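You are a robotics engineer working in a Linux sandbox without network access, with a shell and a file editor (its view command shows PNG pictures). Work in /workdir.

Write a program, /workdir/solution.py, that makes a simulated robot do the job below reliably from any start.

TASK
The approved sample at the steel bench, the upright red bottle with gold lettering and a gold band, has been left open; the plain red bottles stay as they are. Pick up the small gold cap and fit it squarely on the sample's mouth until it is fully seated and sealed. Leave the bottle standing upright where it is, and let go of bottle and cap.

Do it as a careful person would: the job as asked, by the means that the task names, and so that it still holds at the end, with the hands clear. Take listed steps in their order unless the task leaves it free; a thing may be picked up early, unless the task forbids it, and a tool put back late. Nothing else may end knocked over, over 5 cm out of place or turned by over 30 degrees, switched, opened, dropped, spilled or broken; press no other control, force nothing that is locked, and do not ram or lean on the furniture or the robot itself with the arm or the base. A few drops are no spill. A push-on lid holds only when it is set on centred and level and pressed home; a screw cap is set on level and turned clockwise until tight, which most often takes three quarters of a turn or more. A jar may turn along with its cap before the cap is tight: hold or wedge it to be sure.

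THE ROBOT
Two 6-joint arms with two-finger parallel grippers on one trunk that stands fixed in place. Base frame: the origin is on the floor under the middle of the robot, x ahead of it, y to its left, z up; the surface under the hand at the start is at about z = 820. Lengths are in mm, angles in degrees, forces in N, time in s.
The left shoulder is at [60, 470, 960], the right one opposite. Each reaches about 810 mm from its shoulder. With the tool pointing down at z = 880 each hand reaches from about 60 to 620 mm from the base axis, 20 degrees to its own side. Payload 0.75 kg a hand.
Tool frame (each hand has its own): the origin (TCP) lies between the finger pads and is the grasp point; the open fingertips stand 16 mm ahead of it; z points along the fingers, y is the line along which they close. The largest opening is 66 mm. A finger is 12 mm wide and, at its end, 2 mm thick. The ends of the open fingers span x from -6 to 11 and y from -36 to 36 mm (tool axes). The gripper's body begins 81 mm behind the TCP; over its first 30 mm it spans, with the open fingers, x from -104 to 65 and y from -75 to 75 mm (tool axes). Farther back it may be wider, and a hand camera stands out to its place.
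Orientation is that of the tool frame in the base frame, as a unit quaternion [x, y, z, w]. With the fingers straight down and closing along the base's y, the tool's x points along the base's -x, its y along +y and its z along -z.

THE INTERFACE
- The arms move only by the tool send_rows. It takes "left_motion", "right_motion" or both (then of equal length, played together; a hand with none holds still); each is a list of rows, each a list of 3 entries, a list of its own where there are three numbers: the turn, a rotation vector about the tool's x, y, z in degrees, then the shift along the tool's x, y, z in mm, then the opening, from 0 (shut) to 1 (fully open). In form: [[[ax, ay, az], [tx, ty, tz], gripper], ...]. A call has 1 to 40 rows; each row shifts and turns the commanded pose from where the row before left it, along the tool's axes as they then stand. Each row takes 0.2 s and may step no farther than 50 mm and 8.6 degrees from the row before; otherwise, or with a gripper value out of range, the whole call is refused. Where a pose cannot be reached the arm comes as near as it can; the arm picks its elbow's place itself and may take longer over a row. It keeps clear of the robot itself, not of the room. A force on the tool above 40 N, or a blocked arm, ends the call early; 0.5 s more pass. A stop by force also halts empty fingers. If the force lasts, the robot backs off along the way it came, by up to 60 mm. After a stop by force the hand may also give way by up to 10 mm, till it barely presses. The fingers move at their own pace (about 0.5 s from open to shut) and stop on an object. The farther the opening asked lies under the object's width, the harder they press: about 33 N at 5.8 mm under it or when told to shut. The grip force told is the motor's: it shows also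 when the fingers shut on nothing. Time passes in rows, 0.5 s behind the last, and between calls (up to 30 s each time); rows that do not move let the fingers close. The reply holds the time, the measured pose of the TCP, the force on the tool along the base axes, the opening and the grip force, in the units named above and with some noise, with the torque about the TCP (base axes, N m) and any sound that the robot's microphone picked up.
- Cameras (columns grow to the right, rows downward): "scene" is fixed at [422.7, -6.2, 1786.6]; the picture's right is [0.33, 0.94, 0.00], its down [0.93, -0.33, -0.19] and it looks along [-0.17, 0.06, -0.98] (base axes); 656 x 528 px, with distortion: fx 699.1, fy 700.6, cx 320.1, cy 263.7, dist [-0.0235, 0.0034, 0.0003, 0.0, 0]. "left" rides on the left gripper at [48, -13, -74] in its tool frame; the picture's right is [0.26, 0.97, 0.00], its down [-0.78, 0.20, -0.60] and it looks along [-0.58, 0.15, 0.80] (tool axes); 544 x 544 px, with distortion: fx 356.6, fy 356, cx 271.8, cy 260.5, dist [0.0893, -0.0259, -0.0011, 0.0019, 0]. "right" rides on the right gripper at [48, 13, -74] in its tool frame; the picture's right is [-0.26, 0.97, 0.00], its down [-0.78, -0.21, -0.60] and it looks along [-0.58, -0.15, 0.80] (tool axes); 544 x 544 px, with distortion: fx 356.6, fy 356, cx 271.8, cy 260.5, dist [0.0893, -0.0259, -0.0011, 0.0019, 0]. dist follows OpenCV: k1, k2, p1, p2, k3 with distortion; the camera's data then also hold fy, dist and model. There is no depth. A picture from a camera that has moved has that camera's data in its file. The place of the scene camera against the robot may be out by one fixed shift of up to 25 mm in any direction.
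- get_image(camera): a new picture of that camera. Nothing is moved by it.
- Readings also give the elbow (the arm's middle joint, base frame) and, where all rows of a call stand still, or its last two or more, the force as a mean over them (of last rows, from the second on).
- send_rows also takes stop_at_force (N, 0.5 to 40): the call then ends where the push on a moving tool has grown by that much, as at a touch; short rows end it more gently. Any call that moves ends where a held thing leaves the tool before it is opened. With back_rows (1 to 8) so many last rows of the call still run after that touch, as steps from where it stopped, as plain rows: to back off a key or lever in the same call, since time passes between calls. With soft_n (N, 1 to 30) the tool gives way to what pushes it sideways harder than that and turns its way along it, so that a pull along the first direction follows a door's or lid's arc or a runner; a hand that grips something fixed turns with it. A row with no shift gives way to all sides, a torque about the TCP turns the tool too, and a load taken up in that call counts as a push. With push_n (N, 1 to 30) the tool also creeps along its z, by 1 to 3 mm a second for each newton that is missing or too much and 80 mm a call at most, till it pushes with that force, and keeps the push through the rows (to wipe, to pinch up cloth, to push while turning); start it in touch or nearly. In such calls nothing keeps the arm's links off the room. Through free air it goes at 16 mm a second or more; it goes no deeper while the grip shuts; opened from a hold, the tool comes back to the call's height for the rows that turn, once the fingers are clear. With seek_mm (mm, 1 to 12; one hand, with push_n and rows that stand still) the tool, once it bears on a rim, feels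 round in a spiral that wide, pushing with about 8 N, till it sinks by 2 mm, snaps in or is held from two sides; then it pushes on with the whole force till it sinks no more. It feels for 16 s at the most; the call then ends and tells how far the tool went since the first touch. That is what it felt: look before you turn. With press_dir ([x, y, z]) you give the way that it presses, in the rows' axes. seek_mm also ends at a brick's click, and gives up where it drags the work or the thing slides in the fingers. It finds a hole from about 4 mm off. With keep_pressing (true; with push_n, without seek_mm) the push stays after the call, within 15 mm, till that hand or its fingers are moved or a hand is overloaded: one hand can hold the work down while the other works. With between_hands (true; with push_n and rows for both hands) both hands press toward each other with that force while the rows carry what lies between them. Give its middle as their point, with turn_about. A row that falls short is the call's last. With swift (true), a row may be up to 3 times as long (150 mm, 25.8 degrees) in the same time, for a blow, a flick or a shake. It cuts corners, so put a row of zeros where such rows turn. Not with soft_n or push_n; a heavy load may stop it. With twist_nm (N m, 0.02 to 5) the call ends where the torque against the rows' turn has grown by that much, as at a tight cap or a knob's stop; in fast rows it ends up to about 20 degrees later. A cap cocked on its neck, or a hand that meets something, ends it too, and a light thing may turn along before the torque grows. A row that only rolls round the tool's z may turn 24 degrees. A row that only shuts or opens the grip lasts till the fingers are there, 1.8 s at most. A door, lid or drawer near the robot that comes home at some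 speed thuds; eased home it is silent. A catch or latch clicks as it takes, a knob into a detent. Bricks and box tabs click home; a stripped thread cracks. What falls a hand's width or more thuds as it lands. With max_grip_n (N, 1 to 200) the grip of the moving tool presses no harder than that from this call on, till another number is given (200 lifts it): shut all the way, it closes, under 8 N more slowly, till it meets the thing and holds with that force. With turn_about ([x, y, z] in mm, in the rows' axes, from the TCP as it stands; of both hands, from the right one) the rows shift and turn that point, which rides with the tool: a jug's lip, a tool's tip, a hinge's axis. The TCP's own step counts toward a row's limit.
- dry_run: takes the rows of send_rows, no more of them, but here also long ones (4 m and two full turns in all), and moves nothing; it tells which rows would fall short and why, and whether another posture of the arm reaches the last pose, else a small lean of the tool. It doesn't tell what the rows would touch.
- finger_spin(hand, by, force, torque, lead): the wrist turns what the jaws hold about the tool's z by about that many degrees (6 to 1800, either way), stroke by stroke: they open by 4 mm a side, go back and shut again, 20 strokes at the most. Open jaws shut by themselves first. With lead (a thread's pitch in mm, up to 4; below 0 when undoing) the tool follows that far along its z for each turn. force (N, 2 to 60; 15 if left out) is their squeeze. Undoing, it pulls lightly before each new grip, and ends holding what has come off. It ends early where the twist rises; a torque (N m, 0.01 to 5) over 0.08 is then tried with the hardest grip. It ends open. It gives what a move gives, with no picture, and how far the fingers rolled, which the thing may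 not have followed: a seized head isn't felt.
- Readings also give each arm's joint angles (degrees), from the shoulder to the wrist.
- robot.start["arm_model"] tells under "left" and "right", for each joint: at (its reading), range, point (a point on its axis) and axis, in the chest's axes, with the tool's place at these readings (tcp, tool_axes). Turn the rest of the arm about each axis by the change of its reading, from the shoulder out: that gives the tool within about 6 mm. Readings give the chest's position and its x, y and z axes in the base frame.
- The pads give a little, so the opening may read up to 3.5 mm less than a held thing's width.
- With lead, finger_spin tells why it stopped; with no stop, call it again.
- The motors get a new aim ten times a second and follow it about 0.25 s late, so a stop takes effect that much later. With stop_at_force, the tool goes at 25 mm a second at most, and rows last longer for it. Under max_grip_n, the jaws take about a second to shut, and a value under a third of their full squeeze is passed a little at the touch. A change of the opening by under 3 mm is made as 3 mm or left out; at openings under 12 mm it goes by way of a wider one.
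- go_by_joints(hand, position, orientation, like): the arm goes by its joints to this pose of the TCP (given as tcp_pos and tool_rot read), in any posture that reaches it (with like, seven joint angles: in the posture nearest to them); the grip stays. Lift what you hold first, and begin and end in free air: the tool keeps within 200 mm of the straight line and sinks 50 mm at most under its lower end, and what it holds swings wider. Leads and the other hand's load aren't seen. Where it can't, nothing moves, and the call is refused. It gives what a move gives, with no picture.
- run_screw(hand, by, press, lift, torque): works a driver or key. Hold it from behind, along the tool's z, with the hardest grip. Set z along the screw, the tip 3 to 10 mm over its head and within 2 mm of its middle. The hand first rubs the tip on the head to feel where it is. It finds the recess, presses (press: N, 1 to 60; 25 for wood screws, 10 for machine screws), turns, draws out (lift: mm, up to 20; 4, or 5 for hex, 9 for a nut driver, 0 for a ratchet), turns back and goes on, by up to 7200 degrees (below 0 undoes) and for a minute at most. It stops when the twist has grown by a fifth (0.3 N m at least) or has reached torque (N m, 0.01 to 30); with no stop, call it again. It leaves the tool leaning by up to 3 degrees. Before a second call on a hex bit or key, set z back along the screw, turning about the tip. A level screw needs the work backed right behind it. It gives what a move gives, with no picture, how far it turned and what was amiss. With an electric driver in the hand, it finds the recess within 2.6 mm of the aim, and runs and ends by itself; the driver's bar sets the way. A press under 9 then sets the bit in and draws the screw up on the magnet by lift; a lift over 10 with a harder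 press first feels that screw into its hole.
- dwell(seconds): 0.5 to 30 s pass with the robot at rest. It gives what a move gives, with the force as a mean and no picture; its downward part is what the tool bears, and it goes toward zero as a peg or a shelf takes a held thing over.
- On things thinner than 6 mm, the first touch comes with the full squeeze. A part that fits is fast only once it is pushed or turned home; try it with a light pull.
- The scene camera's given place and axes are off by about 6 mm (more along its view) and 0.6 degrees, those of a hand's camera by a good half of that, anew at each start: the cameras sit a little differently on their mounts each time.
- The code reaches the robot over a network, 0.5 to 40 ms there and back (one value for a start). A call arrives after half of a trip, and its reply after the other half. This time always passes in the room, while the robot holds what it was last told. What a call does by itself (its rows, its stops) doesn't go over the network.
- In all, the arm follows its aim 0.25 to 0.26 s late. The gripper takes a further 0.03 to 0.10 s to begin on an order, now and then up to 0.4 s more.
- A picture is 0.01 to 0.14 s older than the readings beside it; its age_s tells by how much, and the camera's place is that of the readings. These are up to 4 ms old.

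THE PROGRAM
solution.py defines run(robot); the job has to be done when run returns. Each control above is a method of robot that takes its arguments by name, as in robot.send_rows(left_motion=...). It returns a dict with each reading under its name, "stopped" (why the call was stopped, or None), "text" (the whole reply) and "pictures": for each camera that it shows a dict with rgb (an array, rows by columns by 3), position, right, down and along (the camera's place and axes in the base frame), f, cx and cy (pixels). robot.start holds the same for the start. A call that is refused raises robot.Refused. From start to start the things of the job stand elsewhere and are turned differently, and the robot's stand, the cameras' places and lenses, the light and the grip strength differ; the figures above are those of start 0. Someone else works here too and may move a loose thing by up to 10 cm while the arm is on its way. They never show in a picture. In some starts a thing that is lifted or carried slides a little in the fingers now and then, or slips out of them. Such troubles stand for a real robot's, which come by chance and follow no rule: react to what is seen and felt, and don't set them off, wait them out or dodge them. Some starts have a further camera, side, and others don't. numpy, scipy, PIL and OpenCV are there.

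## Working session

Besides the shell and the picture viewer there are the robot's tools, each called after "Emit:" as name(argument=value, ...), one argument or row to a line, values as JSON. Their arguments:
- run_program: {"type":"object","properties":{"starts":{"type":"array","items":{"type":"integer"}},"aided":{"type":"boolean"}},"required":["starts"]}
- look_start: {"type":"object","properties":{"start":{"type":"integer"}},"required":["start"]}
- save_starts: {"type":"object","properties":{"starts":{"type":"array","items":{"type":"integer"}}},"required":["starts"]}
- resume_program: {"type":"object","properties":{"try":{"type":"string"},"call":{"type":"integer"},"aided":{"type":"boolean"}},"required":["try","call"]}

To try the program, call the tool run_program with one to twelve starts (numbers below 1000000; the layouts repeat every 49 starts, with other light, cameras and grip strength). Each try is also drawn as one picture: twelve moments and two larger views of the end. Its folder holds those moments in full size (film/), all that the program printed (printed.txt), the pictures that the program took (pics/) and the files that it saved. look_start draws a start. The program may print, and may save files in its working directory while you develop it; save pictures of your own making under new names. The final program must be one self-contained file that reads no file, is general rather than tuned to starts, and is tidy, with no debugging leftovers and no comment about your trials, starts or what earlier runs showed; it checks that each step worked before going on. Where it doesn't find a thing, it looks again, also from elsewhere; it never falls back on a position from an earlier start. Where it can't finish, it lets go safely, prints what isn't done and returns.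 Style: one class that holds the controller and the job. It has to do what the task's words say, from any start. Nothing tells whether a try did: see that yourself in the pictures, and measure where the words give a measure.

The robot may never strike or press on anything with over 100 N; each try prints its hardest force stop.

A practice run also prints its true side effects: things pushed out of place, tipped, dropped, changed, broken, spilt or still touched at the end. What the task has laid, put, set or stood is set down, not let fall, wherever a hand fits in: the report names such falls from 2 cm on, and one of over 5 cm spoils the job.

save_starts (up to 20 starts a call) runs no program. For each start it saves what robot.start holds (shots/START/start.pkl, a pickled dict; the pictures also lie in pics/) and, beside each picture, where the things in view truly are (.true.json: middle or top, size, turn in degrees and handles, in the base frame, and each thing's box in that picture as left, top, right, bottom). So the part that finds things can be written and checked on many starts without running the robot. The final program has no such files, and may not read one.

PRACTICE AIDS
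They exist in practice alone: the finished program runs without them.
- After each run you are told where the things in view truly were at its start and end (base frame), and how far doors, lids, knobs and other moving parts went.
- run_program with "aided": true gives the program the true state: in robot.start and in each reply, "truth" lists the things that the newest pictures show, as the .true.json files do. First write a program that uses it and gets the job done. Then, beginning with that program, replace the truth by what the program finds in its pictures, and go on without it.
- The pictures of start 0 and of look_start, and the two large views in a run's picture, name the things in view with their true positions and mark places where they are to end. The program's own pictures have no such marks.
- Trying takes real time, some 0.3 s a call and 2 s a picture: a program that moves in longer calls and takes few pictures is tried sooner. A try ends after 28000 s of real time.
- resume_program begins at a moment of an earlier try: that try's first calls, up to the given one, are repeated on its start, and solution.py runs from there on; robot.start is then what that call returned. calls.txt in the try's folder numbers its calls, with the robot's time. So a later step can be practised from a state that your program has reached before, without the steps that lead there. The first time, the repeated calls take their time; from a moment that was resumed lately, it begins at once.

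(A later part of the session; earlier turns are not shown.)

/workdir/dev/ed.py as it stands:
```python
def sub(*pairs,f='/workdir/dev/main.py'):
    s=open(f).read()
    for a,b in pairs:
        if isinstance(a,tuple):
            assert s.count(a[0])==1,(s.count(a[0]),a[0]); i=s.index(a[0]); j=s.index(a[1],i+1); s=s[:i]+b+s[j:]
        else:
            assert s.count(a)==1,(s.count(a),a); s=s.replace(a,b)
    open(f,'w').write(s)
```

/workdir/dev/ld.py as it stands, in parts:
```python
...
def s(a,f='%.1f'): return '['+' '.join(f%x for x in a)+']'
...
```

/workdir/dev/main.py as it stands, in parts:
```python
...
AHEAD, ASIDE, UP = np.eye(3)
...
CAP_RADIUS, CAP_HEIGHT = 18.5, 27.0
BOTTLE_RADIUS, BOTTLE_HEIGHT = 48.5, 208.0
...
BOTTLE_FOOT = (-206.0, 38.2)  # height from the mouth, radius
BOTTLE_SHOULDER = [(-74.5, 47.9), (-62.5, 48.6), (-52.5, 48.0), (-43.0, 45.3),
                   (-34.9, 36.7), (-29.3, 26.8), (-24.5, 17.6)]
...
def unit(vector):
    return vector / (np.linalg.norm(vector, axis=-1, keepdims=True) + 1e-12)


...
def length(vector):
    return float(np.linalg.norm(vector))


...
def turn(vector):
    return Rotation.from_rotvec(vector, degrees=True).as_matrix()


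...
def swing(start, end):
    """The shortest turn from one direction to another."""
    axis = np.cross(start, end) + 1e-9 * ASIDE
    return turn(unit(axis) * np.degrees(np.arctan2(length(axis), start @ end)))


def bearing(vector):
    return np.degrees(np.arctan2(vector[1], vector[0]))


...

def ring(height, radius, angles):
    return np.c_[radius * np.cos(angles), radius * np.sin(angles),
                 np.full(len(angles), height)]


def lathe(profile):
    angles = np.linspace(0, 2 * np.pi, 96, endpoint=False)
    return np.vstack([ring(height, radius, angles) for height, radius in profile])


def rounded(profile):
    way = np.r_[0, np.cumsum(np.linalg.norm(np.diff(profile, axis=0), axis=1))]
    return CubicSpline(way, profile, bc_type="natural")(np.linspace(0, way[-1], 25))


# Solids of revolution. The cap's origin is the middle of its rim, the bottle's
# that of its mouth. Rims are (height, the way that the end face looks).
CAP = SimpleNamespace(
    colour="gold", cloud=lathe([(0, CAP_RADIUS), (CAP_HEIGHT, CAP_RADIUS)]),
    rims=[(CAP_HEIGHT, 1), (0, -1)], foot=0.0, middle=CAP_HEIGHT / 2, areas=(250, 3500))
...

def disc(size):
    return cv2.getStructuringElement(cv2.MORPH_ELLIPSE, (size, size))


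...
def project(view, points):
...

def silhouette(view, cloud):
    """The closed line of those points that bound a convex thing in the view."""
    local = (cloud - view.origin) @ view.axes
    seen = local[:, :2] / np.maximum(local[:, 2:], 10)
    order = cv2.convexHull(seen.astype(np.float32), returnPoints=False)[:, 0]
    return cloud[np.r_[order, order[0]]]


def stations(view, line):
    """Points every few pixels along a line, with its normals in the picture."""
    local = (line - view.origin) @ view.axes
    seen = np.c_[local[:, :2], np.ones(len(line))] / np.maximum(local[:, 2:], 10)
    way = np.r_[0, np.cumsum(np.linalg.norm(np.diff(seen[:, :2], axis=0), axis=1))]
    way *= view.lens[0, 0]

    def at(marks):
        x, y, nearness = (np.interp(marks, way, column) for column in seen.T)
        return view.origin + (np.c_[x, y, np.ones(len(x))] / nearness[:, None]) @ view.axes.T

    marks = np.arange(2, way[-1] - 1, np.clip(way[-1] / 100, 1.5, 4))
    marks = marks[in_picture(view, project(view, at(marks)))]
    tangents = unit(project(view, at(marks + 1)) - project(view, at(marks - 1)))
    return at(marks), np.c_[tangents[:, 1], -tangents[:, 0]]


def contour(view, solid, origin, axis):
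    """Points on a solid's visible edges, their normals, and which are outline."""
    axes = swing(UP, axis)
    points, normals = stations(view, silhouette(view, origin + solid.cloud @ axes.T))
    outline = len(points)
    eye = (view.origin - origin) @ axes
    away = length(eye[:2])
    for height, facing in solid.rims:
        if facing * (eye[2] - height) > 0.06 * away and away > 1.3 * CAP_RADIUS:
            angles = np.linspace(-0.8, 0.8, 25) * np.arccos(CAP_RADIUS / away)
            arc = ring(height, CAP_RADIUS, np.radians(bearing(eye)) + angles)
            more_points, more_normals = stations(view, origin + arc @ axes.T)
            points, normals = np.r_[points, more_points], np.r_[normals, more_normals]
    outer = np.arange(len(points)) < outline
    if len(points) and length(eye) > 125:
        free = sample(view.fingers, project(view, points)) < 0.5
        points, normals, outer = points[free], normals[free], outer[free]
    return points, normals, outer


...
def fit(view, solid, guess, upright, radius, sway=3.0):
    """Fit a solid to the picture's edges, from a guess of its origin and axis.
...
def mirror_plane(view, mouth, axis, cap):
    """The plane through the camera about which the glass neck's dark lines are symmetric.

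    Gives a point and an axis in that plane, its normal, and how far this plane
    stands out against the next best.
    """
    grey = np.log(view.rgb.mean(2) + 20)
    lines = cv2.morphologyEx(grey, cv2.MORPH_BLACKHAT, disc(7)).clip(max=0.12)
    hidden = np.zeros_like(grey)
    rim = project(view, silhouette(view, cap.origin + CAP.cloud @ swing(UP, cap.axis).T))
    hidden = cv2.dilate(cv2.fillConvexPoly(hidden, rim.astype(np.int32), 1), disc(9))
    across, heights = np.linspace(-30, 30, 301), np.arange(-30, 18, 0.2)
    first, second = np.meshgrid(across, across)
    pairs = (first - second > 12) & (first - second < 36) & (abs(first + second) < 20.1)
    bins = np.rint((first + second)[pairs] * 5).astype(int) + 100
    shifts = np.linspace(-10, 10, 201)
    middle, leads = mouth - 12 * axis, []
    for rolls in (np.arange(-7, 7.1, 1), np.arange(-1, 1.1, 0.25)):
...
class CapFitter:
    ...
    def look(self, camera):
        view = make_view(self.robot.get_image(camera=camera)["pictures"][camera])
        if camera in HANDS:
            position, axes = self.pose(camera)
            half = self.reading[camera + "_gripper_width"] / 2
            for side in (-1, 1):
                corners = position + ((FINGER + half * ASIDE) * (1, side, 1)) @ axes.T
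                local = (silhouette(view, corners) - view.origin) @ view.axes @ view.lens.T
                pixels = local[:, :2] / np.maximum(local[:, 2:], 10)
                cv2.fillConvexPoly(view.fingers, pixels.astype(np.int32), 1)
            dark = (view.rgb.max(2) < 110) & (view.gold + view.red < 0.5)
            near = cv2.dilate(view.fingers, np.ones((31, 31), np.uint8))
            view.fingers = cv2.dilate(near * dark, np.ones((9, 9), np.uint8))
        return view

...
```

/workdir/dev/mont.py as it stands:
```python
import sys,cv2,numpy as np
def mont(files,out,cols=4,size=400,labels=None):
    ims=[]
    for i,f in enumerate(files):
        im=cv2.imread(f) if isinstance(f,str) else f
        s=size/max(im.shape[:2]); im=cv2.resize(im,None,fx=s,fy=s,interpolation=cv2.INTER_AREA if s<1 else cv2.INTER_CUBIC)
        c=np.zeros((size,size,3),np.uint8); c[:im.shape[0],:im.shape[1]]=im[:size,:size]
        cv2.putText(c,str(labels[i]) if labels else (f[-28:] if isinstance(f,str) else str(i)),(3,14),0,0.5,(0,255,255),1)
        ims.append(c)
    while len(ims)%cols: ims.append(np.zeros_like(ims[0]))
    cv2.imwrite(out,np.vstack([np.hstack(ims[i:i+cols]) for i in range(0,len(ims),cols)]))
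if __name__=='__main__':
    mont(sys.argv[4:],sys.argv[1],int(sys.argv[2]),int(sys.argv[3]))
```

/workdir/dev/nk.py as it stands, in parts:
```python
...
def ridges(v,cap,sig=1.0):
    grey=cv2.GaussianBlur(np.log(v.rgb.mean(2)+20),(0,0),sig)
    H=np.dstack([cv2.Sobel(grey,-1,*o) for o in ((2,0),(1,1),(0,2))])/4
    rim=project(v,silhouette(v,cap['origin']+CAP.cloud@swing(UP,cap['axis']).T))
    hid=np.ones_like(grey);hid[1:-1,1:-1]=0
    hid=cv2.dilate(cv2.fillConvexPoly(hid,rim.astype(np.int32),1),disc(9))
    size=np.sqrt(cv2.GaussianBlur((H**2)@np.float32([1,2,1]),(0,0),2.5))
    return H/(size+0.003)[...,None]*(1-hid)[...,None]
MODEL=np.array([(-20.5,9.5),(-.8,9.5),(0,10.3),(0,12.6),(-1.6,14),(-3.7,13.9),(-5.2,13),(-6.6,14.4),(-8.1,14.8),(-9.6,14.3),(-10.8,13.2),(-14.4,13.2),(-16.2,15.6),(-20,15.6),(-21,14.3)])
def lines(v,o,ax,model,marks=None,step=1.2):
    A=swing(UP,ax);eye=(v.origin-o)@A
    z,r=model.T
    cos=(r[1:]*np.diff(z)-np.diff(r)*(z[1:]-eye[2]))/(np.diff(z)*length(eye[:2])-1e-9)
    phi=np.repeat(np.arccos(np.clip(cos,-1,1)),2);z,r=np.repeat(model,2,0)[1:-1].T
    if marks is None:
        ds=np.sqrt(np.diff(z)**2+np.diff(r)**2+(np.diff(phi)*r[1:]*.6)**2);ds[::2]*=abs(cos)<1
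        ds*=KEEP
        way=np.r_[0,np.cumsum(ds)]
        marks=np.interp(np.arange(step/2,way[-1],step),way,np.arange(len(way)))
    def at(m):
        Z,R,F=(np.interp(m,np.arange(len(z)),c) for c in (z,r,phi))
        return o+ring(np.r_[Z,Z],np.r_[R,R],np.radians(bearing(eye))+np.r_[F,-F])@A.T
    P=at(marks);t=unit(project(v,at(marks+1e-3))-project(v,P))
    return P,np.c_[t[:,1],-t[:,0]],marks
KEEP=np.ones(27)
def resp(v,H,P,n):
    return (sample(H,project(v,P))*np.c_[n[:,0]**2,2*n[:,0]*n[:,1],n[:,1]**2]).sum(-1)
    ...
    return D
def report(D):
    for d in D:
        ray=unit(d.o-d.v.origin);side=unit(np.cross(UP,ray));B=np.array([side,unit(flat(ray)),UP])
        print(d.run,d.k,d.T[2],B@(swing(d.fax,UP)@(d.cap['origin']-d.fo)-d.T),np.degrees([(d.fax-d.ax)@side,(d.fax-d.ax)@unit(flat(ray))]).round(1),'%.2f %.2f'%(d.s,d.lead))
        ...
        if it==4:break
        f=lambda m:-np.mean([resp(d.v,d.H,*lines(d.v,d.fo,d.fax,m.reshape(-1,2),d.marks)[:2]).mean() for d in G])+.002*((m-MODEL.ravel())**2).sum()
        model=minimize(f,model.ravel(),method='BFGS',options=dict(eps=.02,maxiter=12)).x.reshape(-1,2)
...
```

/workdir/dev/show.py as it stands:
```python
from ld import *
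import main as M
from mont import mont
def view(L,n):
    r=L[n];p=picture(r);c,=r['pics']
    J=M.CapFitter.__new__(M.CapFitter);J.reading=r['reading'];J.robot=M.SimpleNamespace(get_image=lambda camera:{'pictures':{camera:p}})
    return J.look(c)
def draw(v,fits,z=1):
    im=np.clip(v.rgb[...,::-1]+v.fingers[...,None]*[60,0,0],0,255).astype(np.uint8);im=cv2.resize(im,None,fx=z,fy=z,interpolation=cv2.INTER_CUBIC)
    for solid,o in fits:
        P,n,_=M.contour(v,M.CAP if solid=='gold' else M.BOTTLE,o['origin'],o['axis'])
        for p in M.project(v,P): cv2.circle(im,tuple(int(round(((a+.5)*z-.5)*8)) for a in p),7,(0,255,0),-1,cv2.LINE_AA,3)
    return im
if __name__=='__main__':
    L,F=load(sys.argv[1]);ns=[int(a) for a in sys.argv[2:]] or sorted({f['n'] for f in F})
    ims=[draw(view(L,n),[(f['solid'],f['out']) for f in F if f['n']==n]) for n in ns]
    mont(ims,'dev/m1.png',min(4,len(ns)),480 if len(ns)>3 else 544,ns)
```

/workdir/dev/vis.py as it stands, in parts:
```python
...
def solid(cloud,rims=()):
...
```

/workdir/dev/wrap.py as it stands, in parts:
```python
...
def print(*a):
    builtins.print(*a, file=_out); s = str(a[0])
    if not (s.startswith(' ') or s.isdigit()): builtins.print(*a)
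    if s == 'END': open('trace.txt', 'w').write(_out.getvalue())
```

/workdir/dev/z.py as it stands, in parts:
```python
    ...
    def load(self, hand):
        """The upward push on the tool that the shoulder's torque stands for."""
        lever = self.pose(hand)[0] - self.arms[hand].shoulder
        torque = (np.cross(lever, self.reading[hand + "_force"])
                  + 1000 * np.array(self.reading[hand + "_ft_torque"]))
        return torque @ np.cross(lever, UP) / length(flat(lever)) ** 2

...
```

```bash
cd /workdir && cat > dev/e.py <<'E'
from ed import sub
sub((("MODEL=np.array([(-20.5","\ndef lines"),"MODEL=.945*np.array([(-20.5,9.5),(-.8,9.5),(-.1,10.3),(0,11.5),(-.1,12.6),(-1.6,14),(-3.7,13.9),(-5.2,13),(-6.6,14.4),(-8.1,14.8),(-9.6,14.3),(-10.8,13.2),(-14.4,13.2),(-16.2,15.6),(-20,15.6),(-21,14.3)])"),
("        ds*=KEEP\n","        ds*=abs(np.diff(phi))<3\n"),
(("        f=lambda m:-np.mean","    report(D)"),'''        f=lambda m:-np.mean([resp(d.v,d.H,*lines(d.v,d.fo,d.fax,m,d.marks)[:2]).mean() for d in G])+.001*((m-MODEL)**2).sum()
        best=f(model)
        for st in (.3,.15,.07):
            for i,j,g in itertools.product(range(len(model)),(0,1),(1,-1)):
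                if i==3 or (i,j)==(0,0): continue
                m=model.copy();m[i,j]+=g*st
                if max(m[2,0],m[4,0])>-.05: continue
                x=f(m)
                if x<best:best,model=x,m
'''),f='/workdir/dev/nk.py')
E
python3 dev/e.py; time OMP_NUM_THREADS=1 python3 dev/nk.py | tail -67
```

```text
4 61 0.5391704964175127 [1.05 1.33 2.03] [[-19.37, 8.68], [-0.69, 9.2], [-0.24, 9.73], [0.0, 10.87], [-0.38, 12.95], [-1.6, 13.23], [-3.42, 13.0], [-4.74, 13.11], [-6.38, 13.61], [-6.9, 13.85], [-8.32, 13.29], [-10.87, 12.55], [-13.16, 12.62], [-15.6, 14.37], [-18.97, 14.88], [-20.22, 13.65]]
0:0.6(29) 1:0.5(6) 2:1.1(0) 3:1.1(4) 5:1.2(0) 6:0.8(0) 7:0.7(9) 8:0.9(1) 9:0.7(2) 10:1.0(2) 11:1.1(1) 12:1.1(1) 13:1.1(1) 14:0.9(2) 15:0.9(1) 16:0.9(0) 17:0.7(7) 18:0.8(2) 19:0.9(0) 20:0.9(4) 21:0.9(2) 22:0.7(3) 23:0.7(6) 24:0.9(4) 25:0.2(6) 26:0.5(4) 27:0.3(9) 28:0.9(0)
009_start0 25 14.5 [ 0.91 -0.24 -0.24] [ 1.9 -1.4] 0.66 2.32
009_start0 28 16.5 [ 0.58  0.77 -0.64] [ 1.8 -1.2] 0.64 2.38
009_start0 42 11.5 [ 0.77 -0.51 -0.34] [ 2.1 -1.1] 0.61 1.79
009_start0 54 9.5 [ 0.55 -0.15 -0.49] [ 2.3 -0.2] 0.50 1.85
009_start0 58 0.5 [ 0.6  -0.29 -0.69] [1.5 0.8] 0.33 1.83
009_start0 63 16.5 [ 0.41  0.3  -0.46] [ 2.  -1.7] 0.66 2.81
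009_start0 66 17.5 [ 0.54 -0.33 -0.61] [ 1.8 -1.3] 0.68 2.32
009_start0 76 11.5 [ 0.89 -0.36 -0.33] [ 2.2 -1.3] 0.64 2.10
009_start7 24 12.5 [-1.15 -0.09 -0.64] [0.1 0.9] 0.53 2.03
009_start7 27 14.5 [-0.33  0.8  -0.32] [ 0.9 -0.1] 0.51 1.66
009_start7 30 9.5 [ 0.37  0.35 -0.09] [ 1.5 -0.5] 0.42 2.03
009_start7 34 0.5 [-0.68  1.36 -2.77] [4.  1.5] 0.21 1.18
009_start7 39 14.5 [ 0.48  0.08 -0.71] [1.  0.5] 0.51 2.00
009_start7 42 16.5 [ 0.18  1.21 -0.77] [0.9 0.2] 0.50 1.68
009_start7 47 10.5 [ 0.77 -0.25 -0.13] [0.6 0. ] 0.43 2.02
009_start7 51 -0.5 [ 0.14  0.16 -0.59] [-3.6 -4.8] 0.16 1.15
013_start0 23 15.5 [0.81 0.36 0.43] [0.4 0.6] 0.60 2.64
013_start0 27 15.5 [-0.43  0.56 -0.33] [0.8 1.3] 0.62 2.29
013_start0 32 9.5 [-0.45  0.57 -0.42] [ 0.3 -0.9] 0.62 2.34
013_start11 53 18.5 [ 0.35  0.58 -0.68] [ 0.2 -0.2] 0.45 1.68
013_start11 59 8.5 [ 0.07 -0.21 -0.57] [0.1 2.4] 0.51 2.00
013_start15 26 17.5 [ 1.04 -0.75 -2.2 ] [ 2.2 -0.3] 0.51 2.08
013_start15 29 17.5 [ 0.99 -1.79 -1.68] [-1.2 -0.8] 0.50 1.63
013_start15 32 14.5 [ 0.48  1.13 -0.28] [ 1.6 -1. ] 0.54 2.06
013_start15 36 15.5 [ 0.61 -0.3   0.39] [2.3 0.3] 0.47 1.32
013_start15 40 9.5 [ 0.11  0.65 -0.01] [-0.2  0.1] 0.53 1.90
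013_start15 52 14.5 [0.43 0.23 0.15] [-0.1 -0.3] 0.55 1.85
013_start15 55 16.5 [ 0.4  -0.13  0.07] [2.1 0. ] 0.49 1.90
013_start15 58 16.5 [ 0.87 -0.34  0.63] [3.5 0.7] 0.47 1.27
013_start26 23 13.5 [ 0.45  0.6  -0.4 ] [-0.3  0.2] 0.57 1.99
013_start26 26 15.5 [ 0.65  0.39 -0.88] [-0.1 -0.1] 0.59 2.50
013_start26 30 7.5 [0.02 0.13 0.23] [-0.6 -1. ] 0.54 2.29
014_start10 24 13.5 [ 0.9  -0.46  0.11] [ 2.5 -1.4] 0.49 1.62
014_start10 27 17.5 [ 1.4   0.24 -0.26] [ 0.2 -0.9] 0.52 1.84
014_start10 31 17.5 [ 0.43  0.88 -0.81] [ 2.  -0.7] 0.56 2.20
014_start10 34 16.5 [ 0.29 -1.37 -1.24] [ 2.3 -2.7] 0.44 1.53
014_start10 39 8.5 [ 1.09 -0.3   0.43] [ 0.1 -0.1] 0.53 2.45
014_start12 24 10.5 [-0.71  0.25 -1.32] [-0.2  2.2] 0.40 1.90
014_start12 27 15.5 [-0.46  0.23 -0.01] [0.  0.5] 0.55 2.09
014_start12 31 8.5 [-0.26  0.03  0.43] [0.4 0.3] 0.42 1.63
014_start14 24 16.5 [0.06 0.41 0.29] [-0.1 -1.5] 0.60 1.77
014_start14 28 8.5 [ 0.84 -0.02  0.57] [-0.5 -1.5] 0.56 2.08
014_start16 25 15.5 [-0.19  0.72  0.24] [0.1 0.3] 0.86 2.88
014_start16 28 16.5 [0.46 0.54 0.03] [0.1 0.7] 0.84 3.46
014_start16 32 9.5 [-0.17  1.16 -0.4 ] [ 0.1 -0.6] 0.75 2.29
014_start16 46 16.5 [ 0.1  -0.92 -2.51] [-1.6  0.6] 0.31 1.05
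014_start16 50 20.5 [-1.03 -3.35 -2.34] [1.3 2.7] 0.41 1.45
014_start16 53 15.5 [-2.   -4.6   3.22] [1.4 6. ] 0.20 1.14
014_start16 56 16.5 [-1.35 -2.54 -2.14] [0.1 2.4] 0.38 1.45
014_start16 61 8.5 [-1.11 -2.41 -0.99] [0.7 5.4] 0.47 1.27
014_start3 24 14.5 [-0.15  1.36 -0.06] [ 0.3 -1.7] 0.72 2.58
014_start3 27 15.5 [-0.28  0.52  0.19] [ 0.4 -0.2] 0.71 2.10
014_start3 34 9.5 [-0.1   0.42 -0.38] [ 0.5 -0.7] 0.70 2.59
014_start4 26 13.5 [ 0.62  0.4  -0.18] [ 0.1 -2.1] 0.77 2.35
014_start4 29 15.5 [ 0.26  0.82 -0.57] [-0.1 -1.5] 0.68 2.26
014_start4 33 7.5 [ 0.29 -1.24 -0.08] [-0.5 -1.6] 0.56 2.10
014_start5 61 14.5 [0.43 0.79 0.14] [-0.2 -0.8] 0.51 2.12
014_start5 64 13.5 [ 0.11  1.12 -0.36] [-0.9 -0.3] 0.46 1.92
014_start5 69 4.5 [-0.42 -0.16 -0.34] [-2.7  0.6] 0.28 1.35
014_start6 22 13.5 [ 0.53 -0.28  0.01] [-0.5 -2. ] 0.55 1.93
014_start6 25 15.5 [-0.45 -0.11 -0.02] [ 0.  -0.9] 0.56 2.60
014_start6 30 7.5 [-0.1  -0.6   0.38] [-0.9 -3.1] 0.57 2.92
014_start8 23 13.5 [ 0.9   0.57 -0.68] [-0.1 -1.4] 0.73 2.62
014_start8 26 15.5 [ 0.44  0.57 -0.37] [-0.5 -1.1] 0.73 2.80
014_start8 31 7.5 [-0.18 -0.02  0.46] [-0.4 -1.6] 0.66 2.49
real	0m56.178s
user	0m52.178s
sys	0m4.792s
```

```bash
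cd /workdir && cat > dev/t5.py <<'E'
from nk import *
np.set_printoptions(precision=2)
model=np.array([[-19.37, 8.68], [-0.69, 9.2], [-0.24, 9.73], [0.0, 10.87], [-0.38, 12.95], [-1.6, 13.23], [-3.42, 13.0], [-4.74, 13.11], [-6.38, 13.61], [-6.9, 13.85], [-8.32, 13.29], [-10.87, 12.55], [-13.16, 12.62], [-15.6, 14.37], [-18.97, 14.88], [-20.22, 13.65]])
ims=[];lab=[]
for run in sorted(glob.glob('runs/01[34]_*')):
    L,F=load(run);o=[]
    for f in F:
        if f['by']!='see_held_cap':continue
        r=L[f['n']]['reading'];h=f['cam'];R=Rotation.from_quat(r[h+'_tool_rot']).as_matrix();p=np.array(r[h+'_tcp_pos'])
        a=f['out']['axis']@R
        o.append('%d'%f['n']+s((f['out']['origin']-p)@R)+s(np.degrees([np.arctan2(a[0],-a[2]),a[1]])))
    if o: print(run[9:],*o[:7])
for run,k in [('014_start16',46),('014_start16',53),('014_start16',61),('013_start15',26),('013_start15',29),('013_start15',32),('014_start10',34),('014_start4',33)]:
    L,F=load('runs/'+run);v=view(L,k);v.fingers*=0
    ims.append(draw(v,[(f['solid'],f['out']) for f in F if f['n']==k],2)[180:680,330:830]);lab.append(run+' %d'%k)
mont(ims,'dev/m1.png',4,500,lab)
E
python3 dev/t5.py
```

```text
start0 16[17.0 0.9 12.4][-57.3 3.0] 18[18.7 1.0 14.1][-53.2 -0.3] 20[18.4 1.5 13.8][-53.4 -0.3] 23[18.3 1.0 13.8][-53.9 -0.1] 27[18.4 1.2 14.2][-53.2 -0.2] 32[18.3 1.0 13.3][-54.2 -0.1]
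start11 16[14.3 -0.1 18.6][-39.7 -0.0] 45[12.8 0.2 17.8][-41.8 0.4] 48[14.6 0.3 20.5][-40.7 -0.0] 50[15.7 0.4 22.1][-40.4 -0.2] 53[16.1 0.4 21.7][-40.6 -0.1] 59[16.0 0.5 22.1][-40.5 -0.1]
start15 16[18.1 -4.5 12.0][-53.5 -1.8] 18[19.7 -5.6 13.0][-54.9 0.4] 20[18.8 -5.2 12.9][-51.2 -0.1] 26[19.8 -5.1 13.5][-54.8 0.4] 29[19.6 -5.0 13.3][-54.9 0.4] 32[19.9 -5.5 14.5][-48.1 0.2] 36[19.4 -5.4 14.4][-48.0 0.1]
start26 15[15.6 -2.7 16.3][-39.9 1.8] 18[15.4 -2.9 16.5][-39.9 1.8] 20[15.2 -2.8 16.5][-39.9 1.7] 23[15.4 -2.7 16.5][-39.9 1.7] 26[15.1 -2.8 16.6][-39.8 1.7] 30[15.4 -3.0 16.5][-39.8 1.7]
start10 16[17.9 3.7 11.7][-49.0 -1.6] 19[17.8 3.9 11.9][-48.8 -1.6] 21[18.0 3.2 10.7][-49.4 0.3] 24[18.1 3.5 10.8][-49.6 0.4] 27[18.1 3.7 10.5][-49.5 0.5] 31[18.4 3.3 10.1][-49.3 0.4] 34[19.6 3.3 11.0][-53.9 1.5]
start12 16[14.7 -0.9 16.6][-40.5 1.8] 19[15.2 -0.6 16.5][-40.6 1.7] 21[15.2 -0.5 16.6][-40.6 1.8] 24[15.0 -0.4 16.7][-40.5 1.7] 27[15.0 -0.3 16.5][-40.5 1.8] 31[14.7 -0.3 16.7][-40.5 1.7]
start14 16[18.3 -0.5 15.3][-47.9 0.1] 18[19.5 0.5 18.9][-55.6 2.1] 20[18.1 -0.4 15.7][-47.7 0.1] 24[18.1 -0.1 15.2][-47.9 0.1] 28[18.0 -0.1 15.6][-47.8 0.1]
start16 16[16.3 2.3 13.8][-56.1 -2.6] 19[16.4 1.9 13.3][-54.9 -2.5] 21[15.9 2.0 14.6][-52.9 -0.5] 25[15.8 2.0 14.3][-52.6 -0.4] 28[16.0 1.8 14.6][-52.3 -0.5] 32[15.9 1.9 14.5][-52.3 -0.5] 46[18.4 0.5 6.5][-68.6 -1.2]
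start3 16[20.7 -2.3 12.2][-53.5 -1.4] 19[21.7 -2.5 12.9][-55.7 -0.9] 21[21.4 -2.6 12.8][-55.6 -1.2] 24[21.5 -2.5 11.8][-51.4 0.1] 27[21.4 -2.8 11.9][-51.1 0.1] 34[21.5 -2.7 11.8][-51.2 0.1]
start4 17[20.5 -4.2 7.9][-55.9 -0.1] 20[16.6 -2.7 12.1][-55.2 0.4] 22[16.7 -2.4 12.0][-56.5 0.5] 26[16.8 -2.5 12.6][-56.4 0.5] 29[16.2 -2.2 12.6][-56.1 0.5] 33[16.8 -2.1 12.5][-56.5 0.3]
start5 16[16.0 -0.6 17.2][-40.0 5.9] 45[16.7 1.3 15.3][-40.7 -2.7] 50[16.8 1.1 15.2][-40.8 -2.6] 55[16.7 0.9 15.5][-40.7 -2.5] 61[16.6 1.2 15.4][-40.7 -2.5] 64[16.6 0.7 15.5][-40.7 -2.4] 69[16.5 1.0 15.3][-40.6 -2.4]
start6 15[16.2 -2.2 16.3][-43.3 0.7] 17[16.5 -2.1 16.2][-43.3 0.7] 19[16.3 -2.4 16.2][-43.2 0.7] 22[16.2 -2.3 16.5][-43.2 0.7] 25[16.2 -2.2 16.4][-43.2 0.7] 30[16.5 -2.0 16.3][-43.2 0.7]
start8 16[17.5 -0.3 14.9][-48.9 2.2] 18[18.0 -0.6 14.7][-48.8 2.1] 20[18.5 0.3 15.6][-50.5 1.2] 23[18.2 0.5 15.5][-49.1 1.1] 26[18.3 0.4 15.2][-49.4 1.0] 31[18.3 0.3 14.3][-48.9 0.9]
start9 16[17.4 -1.5 16.5][-38.4 -4.2] 46[25.2 0.7 22.9][-48.7 -0.4]
```

View /workdir/dev/m1.png

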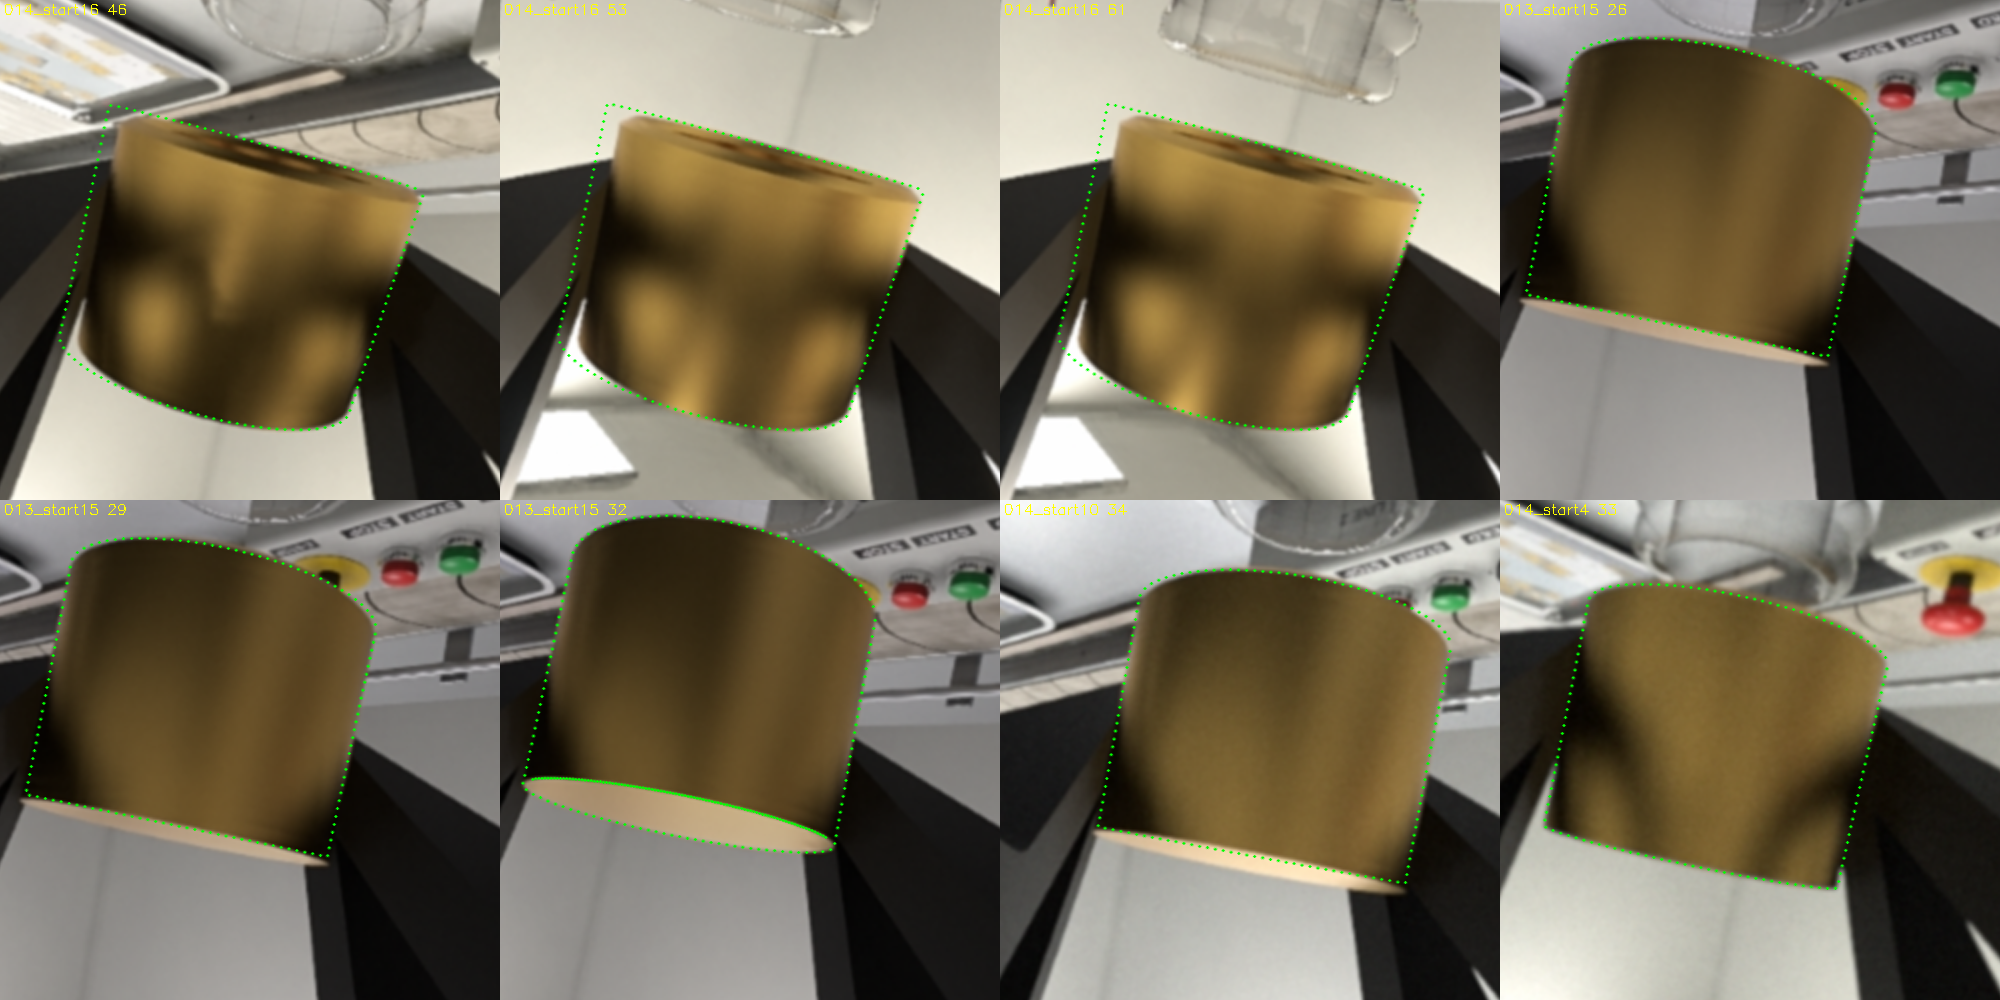

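```bash
cd /workdir && cat > dev/e.py <<'E'
from ed import sub
sub(("axis=upright, support=0.0)","axis=upright, support=0.0, evidence=0.0)"),
("""support=shares.sum(1).mean(),
                           spread""","""support=shares.sum(1).mean(),
                           evidence=shares.sum(), spread"""))
E
python3 dev/e.py; cat > dev/t6.py <<'E'
from show import *
from main import *
import glob
from multiprocessing import Pool
def held(v,o,a,R):
    def one(o,a,p,rad):
        t=turn(p*R[:,1]);c=o+20*a
        return fit(v,CAP,c+t@(o-c),t@a,rad,6)
    c=[one(o,a,p,6) for p in (0,-9,9,-18,18)]
    b=max(c,key=lambda c:c.evidence)
    c=[b]+[one(b.origin,b.axis,p,2) for p in (0,-5,5)]
    return max(c,key=lambda c:c.evidence)
def go(run):
    cv2.setNumThreads(1)
    L,F=load(run);o=[]
    for f in [f for f in F if f['by']=='see_held_cap'][:10]:
        r=L[f['n']]['reading'];h=f['cam'];R=Rotation.from_quat(r[h+'_tool_rot']).as_matrix();p=np.array(r[h+'_tcp_pos'])
        c=held(view(L,f['n']),f['guess'],f['up'],R)
        a=c.axis@R
        o.append('%d'%f['n']+s((c.origin-p)@R)+s(np.degrees([np.arctan2(a[0],-a[2]),a[1]]))+'%.1f'%c.support)
    return run[9:]+' '+' '.join(o)
for o in Pool(2).map(go,sorted(glob.glob('runs/01[34]_*'))): print(o)
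E
time OMP_NUM_THREADS=1 python3 dev/t6.py
```

```text
start0 16[16.0 1.2 14.0][-44.2 2.2]0.3 18[18.7 1.0 14.1][-53.2 -0.3]0.8 20[18.4 1.5 13.8][-53.4 -0.2]0.7 23[18.3 1.0 13.8][-53.9 -0.1]0.7 27[18.7 1.1 13.7][-55.2 0.1]0.8 32[18.7 1.0 13.3][-55.7 0.2]0.8
start11 16[14.3 -0.1 18.7][-39.7 -0.0]0.7 45[12.8 0.2 17.8][-41.8 0.4]0.7 48[14.6 0.3 20.5][-40.7 -0.0]0.8 50[15.7 0.4 22.1][-40.4 -0.2]0.8 53[16.2 0.4 21.7][-40.6 -0.1]0.8 59[16.0 0.5 22.0][-40.5 -0.1]0.8
start15 16[18.9 -4.3 13.3][-47.8 -3.3]0.3 18[19.8 -5.6 12.9][-54.9 0.3]0.7 20[18.9 -5.2 12.9][-51.3 -0.1]0.8 26[19.8 -5.1 13.4][-54.8 0.4]0.7 29[18.8 -5.0 12.8][-51.4 -0.1]0.8 32[19.9 -5.5 14.5][-48.1 0.2]0.8 36[19.4 -5.4 14.4][-48.0 0.1]0.8 40[19.4 -5.0 14.4][-48.0 0.0]0.8 52[19.5 -5.4 14.1][-48.0 0.0]0.8 55[19.7 -5.4 14.5][-48.1 0.1]0.8
start26 15[15.5 -2.7 16.3][-39.9 1.8]0.7 18[15.4 -2.9 16.5][-39.9 1.8]0.9 20[15.2 -2.8 16.5][-39.9 1.7]0.9 23[15.4 -2.7 16.6][-39.9 1.7]0.9 26[15.1 -2.8 16.6][-39.8 1.7]0.9 30[15.4 -3.0 16.5][-39.8 1.7]0.9
start10 16[17.9 3.7 11.7][-49.0 -1.6]0.7 19[18.1 3.8 11.3][-48.9 -1.7]0.7 21[18.0 3.2 10.7][-49.5 0.3]0.8 24[18.1 3.4 10.5][-49.4 0.3]0.8 27[18.2 3.7 10.2][-49.3 0.3]0.8 31[18.3 3.3 10.2][-49.3 0.3]0.8 34[18.5 3.5 10.4][-49.4 0.3]0.8 39[18.4 3.8 10.4][-49.4 0.3]0.8
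start12 16[14.6 -0.9 16.7][-40.5 1.8]0.7 19[15.2 -0.6 16.5][-40.6 1.7]0.9 21[15.2 -0.5 16.6][-40.6 1.8]0.9 24[15.0 -0.4 16.8][-40.5 1.7]0.9 27[15.0 -0.3 16.5][-40.5 1.8]0.9 31[14.7 -0.3 16.7][-40.5 1.7]0.9
start13 
start14 16[18.9 -0.1 16.2][-44.0 -3.0]0.4 18[18.1 -0.2 15.2][-47.7 0.1]0.8 20[18.1 -0.4 15.8][-47.7 0.1]0.8 24[18.1 -0.1 15.2][-47.9 0.1]0.8 28[18.0 -0.1 15.6][-47.8 0.1]0.8
start16 16[16.8 2.4 14.9][-45.7 -4.1]0.3 19[15.4 2.2 14.3][-51.8 -3.0]0.8 21[15.9 2.0 14.6][-52.8 -0.5]0.8 25[15.8 2.0 14.3][-52.6 -0.4]0.8 28[16.0 1.8 14.6][-52.3 -0.5]0.8 32[15.8 1.9 14.6][-52.4 -0.5]0.8 46[17.1 1.8 8.5][-74.4 0.2]0.7 50[17.3 1.6 8.2][-74.5 0.2]0.8 53[17.4 1.7 8.6][-74.5 0.2]0.8 56[17.3 1.5 8.5][-74.5 0.3]0.8
start2 
start3 16[21.8 -1.8 15.2][-43.4 -4.6]0.3 19[21.6 -2.4 13.1][-55.6 -1.0]0.8 21[21.4 -2.6 12.9][-55.6 -1.2]0.8 24[21.5 -2.6 11.3][-50.9 0.1]0.8 27[21.4 -2.9 11.4][-50.9 0.1]0.8 34[21.5 -2.8 11.4][-51.0 0.1]0.8
start4 17[17.2 -2.3 14.5][-41.5 2.0]0.3 20[14.2 -2.6 15.1][-49.2 -0.1]0.4 22[14.2 -1.6 14.3][-49.8 -0.9]0.5 26[16.8 -2.5 12.6][-56.4 0.5]0.7 29[14.1 -1.7 14.7][-49.5 -0.6]0.4 33[16.8 -2.2 12.5][-56.6 0.3]0.7
start5 16[16.0 -0.6 17.2][-40.0 5.9]0.8 45[16.6 1.3 15.3][-40.7 -2.6]0.8 50[16.8 1.0 15.3][-40.8 -2.6]0.8 55[16.7 0.9 15.5][-40.7 -2.5]0.8 61[16.6 1.2 15.4][-40.7 -2.5]0.8 64[16.6 0.7 15.5][-40.7 -2.4]0.8 69[16.5 1.0 15.3][-40.6 -2.4]0.8
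start6 15[16.2 -2.2 16.3][-43.3 0.7]0.7 17[16.5 -2.1 16.2][-43.3 0.6]0.8 19[16.3 -2.4 16.3][-43.2 0.7]0.9 22[16.2 -2.3 16.5][-43.2 0.7]0.9 25[16.2 -2.2 16.4][-43.2 0.7]0.9 30[16.5 -2.0 16.3][-43.2 0.7]0.9
start8 16[17.5 -0.3 14.9][-48.8 2.2]0.7 18[18.0 -0.6 14.7][-48.8 2.1]0.8 20[18.4 0.2 14.6][-48.9 0.9]0.8 23[18.3 0.4 14.7][-48.8 0.9]0.8 26[18.4 0.2 14.3][-48.8 0.9]0.8 31[18.3 0.4 14.3][-48.9 0.9]0.8
start9 16[17.4 -1.5 16.5][-38.4 -4.2]0.8 46[16.3 0.7 14.8][-45.2 -2.1]0.6
real	0m22.673s
user	0m38.404s
sys	0m5.419s
```

```bash
cd /workdir && cp dev/main.py dev/main_v13.py && cat > dev/e.py <<'E'
from ed import sub
sub((("def ring(height","def lathe"),'''def ring(height, radius, angles):
    return np.stack(np.broadcast_arrays(radius * np.cos(angles), radius * np.sin(angles), height), -1)


'''),
(("# Solids of revolution.","def disc"),'''def silhouette(eye, cloud):
    """The closed line of those points that bound a convex thing for an eye."""
    local = (cloud - eye) @ swing(UP, unit(cloud.mean(0) - eye))
    seen = local[:, :2] / np.maximum(local[:, 2:], 10)
    order = cv2.convexHull(seen.astype(np.float32), returnPoints=False)[:, 0]
    return cloud[np.r_[order, order[0]]]


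def cap_edges(eye):
    """The cap's edges for an eye in its frame, each with whether it is outline."""
    away = max(length(eye[:2]), CAP_RADIUS + 0.1)
    half = np.arccos(CAP_RADIUS / away)
    near = np.radians(bearing(eye)) + np.linspace(-half, half, 25)
    far = np.radians(bearing(eye)) + np.linspace(half, 2 * np.pi - half, 35)
    edges = [(ring((0, CAP_HEIGHT), CAP_RADIUS, angle), True) for angle in near[[0, -1]]]
    for height, facing in ((0, -1), (CAP_HEIGHT, 1)):
        face_shown = facing * (eye[2] - height) / away
        edges.append((ring(height, CAP_RADIUS, near), face_shown < -0.02))
        if face_shown > 0.08:
            edges.append((ring(height, CAP_RADIUS, far), True))
    return edges


def bottle_edges(eye):
    return [(silhouette(eye, lathe([BOTTLE_FOOT, *rounded(BOTTLE_SHOULDER)])), True)]


# Solids of revolution. The cap's origin is the middle of its rim, the bottle's
# that of its mouth.
CAP = SimpleNamespace(colour="gold", edges=cap_edges, foot=0.0, middle=CAP_HEIGHT / 2,
                      areas=(250, 3500))
BOTTLE = SimpleNamespace(colour="red", edges=bottle_edges, foot=-BOTTLE_HEIGHT - 10,
                         middle=-100.0, areas=(3000, 24000))


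'''),
(("def silhouette(view, cloud)","def stations"),""),
("def stations(view, line):","def stations(view, line, spacing):"),
("np.arange(2, way[-1] - 1, np.clip(way[-1] / 100, 1.5, 4))","np.arange(spacing, way[-1] - 0.7 * spacing, spacing)"),
(("    axes = swing(UP, axis)\n    points, normals = stations","        free = sample"),'''    axes = swing(UP, axis)
    eye = (view.origin - origin) @ axes
    spacing = np.clip(0.08 * abs(solid.middle) * view.lens[0, 0] / length(eye), 1.5, 4)
    parts = []
    for line, outline in solid.edges(eye):
        points, normals = stations(view, origin + line @ axes.T, spacing)
        parts.append((points, normals, np.full(len(points), outline)))
    points, normals, outer = (np.concatenate(part) for part in zip(*parts))
    outward = project(view, points) - project(view, origin + solid.middle * axis)
    normals *= np.sign((outward * normals).sum(1, keepdims=True))
    if len(points) and length(eye) > 125:
'''),
("silhouette(view, cap.origin + CAP.cloud @ swing(UP, cap.axis).T)","silhouette(view.origin, cap.origin + lathe([(0, CAP_RADIUS), (CAP_HEIGHT, CAP_RADIUS)]) @ swing(UP, cap.axis).T)"),
(("                local = (silhouette(view, corners)","            dark = "),'''                local = (corners - view.origin) @ view.axes @ view.lens.T
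                pixels = local[:, :2] / np.maximum(local[:, 2:], 10)
                cv2.fillConvexPoly(view.fingers, cv2.convexHull(pixels.astype(np.int32)), 1)
'''))
sub(("silhouette(v,cap['origin']+CAP.cloud@","silhouette(v.origin,cap['origin']+lathe([(0,18.5),(27,18.5)])@"),f='/workdir/dev/nk.py')
E
python3 dev/e.py; time OMP_NUM_THREADS=1 python3 dev/t6.py
```

```text
start0 16[17.1 0.8 12.3][-57.8 3.1]0.5 18[19.2 0.7 12.6][-53.6 -0.3]0.7 20[18.8 1.3 13.2][-54.9 0.1]0.7 23[18.6 0.9 13.5][-55.1 0.0]0.7 27[18.7 1.1 13.7][-55.0 0.1]0.7 32[18.7 0.9 13.3][-55.8 0.2]0.8
start11 16[14.3 -0.1 18.6][-39.7 -0.0]0.6 45[12.8 0.2 17.7][-41.8 0.4]0.6 48[14.6 0.3 20.5][-40.7 -0.0]0.8 50[15.7 0.4 22.0][-40.4 -0.1]0.8 53[16.1 0.4 21.7][-40.5 -0.1]0.8 59[16.0 0.5 22.1][-40.5 -0.1]0.8
start15 16[18.1 -4.5 11.9][-53.4 -1.9]0.5 18[18.8 -5.6 12.2][-51.0 -0.1]0.8 20[18.9 -5.3 12.6][-51.1 -0.1]0.8 26[19.1 -5.2 12.6][-51.2 -0.1]0.7 29[18.8 -5.0 12.5][-51.3 -0.0]0.7 32[19.9 -5.5 14.5][-48.0 0.2]0.8 36[19.4 -5.4 14.4][-48.0 0.1]0.8 40[19.4 -5.0 14.4][-48.0 0.0]0.8 52[19.5 -5.4 14.1][-48.0 0.0]0.8 55[19.7 -5.5 14.4][-48.0 0.1]0.8
start26 15[15.6 -2.7 16.2][-39.9 1.8]0.7 18[15.4 -2.9 16.5][-39.9 1.8]0.8 20[15.3 -2.8 16.5][-39.9 1.7]0.8 23[15.4 -2.7 16.5][-39.9 1.7]0.9 26[15.1 -2.8 16.6][-39.7 1.7]0.8 30[15.4 -3.0 16.5][-39.8 1.7]0.9
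start10 16[17.9 3.7 11.7][-49.0 -1.6]0.6 19[18.0 3.8 11.4][-48.9 -1.6]0.7 21[18.1 3.2 10.7][-49.6 0.3]0.8 24[18.1 3.4 10.5][-49.4 0.4]0.8 27[18.2 3.7 10.1][-49.3 0.4]0.8 31[18.4 3.3 10.1][-49.4 0.5]0.8 34[18.4 3.4 10.4][-49.2 0.3]0.8 39[18.4 3.8 10.3][-49.3 0.3]0.8
start12 16[14.7 -0.9 16.7][-40.5 1.8]0.7 19[15.2 -0.6 16.5][-40.6 1.7]0.9 21[15.2 -0.5 16.6][-40.6 1.8]0.9 24[15.0 -0.4 16.7][-40.5 1.8]0.9 27[15.0 -0.3 16.5][-40.5 1.8]0.9 31[14.7 -0.3 16.7][-40.5 1.8]0.9
start13 
start14 16[18.3 -0.5 15.3][-47.8 0.1]0.6 18[18.1 -0.3 15.2][-47.7 0.2]0.7 20[18.1 -0.4 15.8][-47.7 0.1]0.8 24[18.1 -0.1 15.1][-47.8 0.1]0.8 28[18.0 -0.1 15.5][-47.8 0.1]0.8
start16 16[16.4 2.5 14.7][-47.6 -4.9]0.4 19[16.4 1.9 13.2][-54.7 -2.5]0.7 21[16.2 1.9 14.2][-53.9 -0.3]0.7 25[16.1 1.9 13.7][-53.6 -0.3]0.7 28[16.4 1.7 13.8][-53.7 -0.4]0.7 32[16.2 1.7 13.6][-53.2 -0.4]0.7 46[18.2 0.5 6.6][-68.2 -1.1]0.7 50[17.3 1.6 8.2][-74.5 0.2]0.8 53[16.7 1.8 9.2][-73.0 -0.1]0.7 56[17.3 1.4 8.4][-74.6 0.3]0.8
start2 
start3 16[20.8 -2.3 12.4][-53.9 -1.4]0.5 19[21.2 -2.5 12.2][-53.2 -1.1]0.8 21[20.9 -2.7 12.0][-52.9 -1.4]0.8 24[21.6 -2.6 11.5][-51.4 0.1]0.8 27[21.4 -2.9 11.4][-50.8 0.1]0.8 34[21.6 -2.8 11.4][-51.2 0.1]0.8
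start4 17[16.8 -2.0 15.4][-40.6 0.9]0.3 20[16.6 -2.7 12.0][-54.9 0.4]0.7 22[14.1 -1.7 14.5][-49.6 -0.8]0.5 26[16.9 -2.6 12.5][-56.5 0.5]0.7 29[16.2 -2.2 12.5][-55.8 0.6]0.7 33[16.8 -2.1 12.5][-56.6 0.3]0.6
start5 16[16.0 -0.6 17.2][-40.0 5.9]0.7 45[16.7 1.3 15.2][-40.7 -2.7]0.7 50[16.8 1.0 15.2][-40.8 -2.6]0.8 55[16.8 0.9 15.5][-40.7 -2.5]0.8 61[16.6 1.2 15.4][-40.7 -2.5]0.8 64[16.6 0.7 15.5][-40.7 -2.4]0.8 69[16.5 1.0 15.3][-40.6 -2.4]0.8
start6 15[16.2 -2.2 16.4][-43.3 0.7]0.7 17[16.6 -2.2 16.1][-43.3 0.7]0.8 19[16.4 -2.4 16.2][-43.2 0.7]0.8 22[16.2 -2.3 16.5][-43.2 0.7]0.9 25[16.2 -2.2 16.4][-43.2 0.7]0.9 30[16.5 -2.0 16.3][-43.2 0.7]0.9
start8 16[17.5 -0.3 14.9][-48.8 2.2]0.6 18[18.0 -0.6 14.7][-48.7 2.2]0.7 20[18.4 0.2 14.5][-48.9 1.0]0.8 23[18.3 0.3 14.7][-48.7 1.0]0.8 26[18.4 0.2 14.3][-48.8 0.9]0.8 31[18.3 0.3 14.3][-48.9 0.9]0.8
start9 16[17.4 -1.5 16.5][-38.4 -4.2]0.7 46[16.2 0.7 14.8][-45.2 -2.0]0.5
real	0m28.888s
user	0m48.736s
sys	0m6.698s
```

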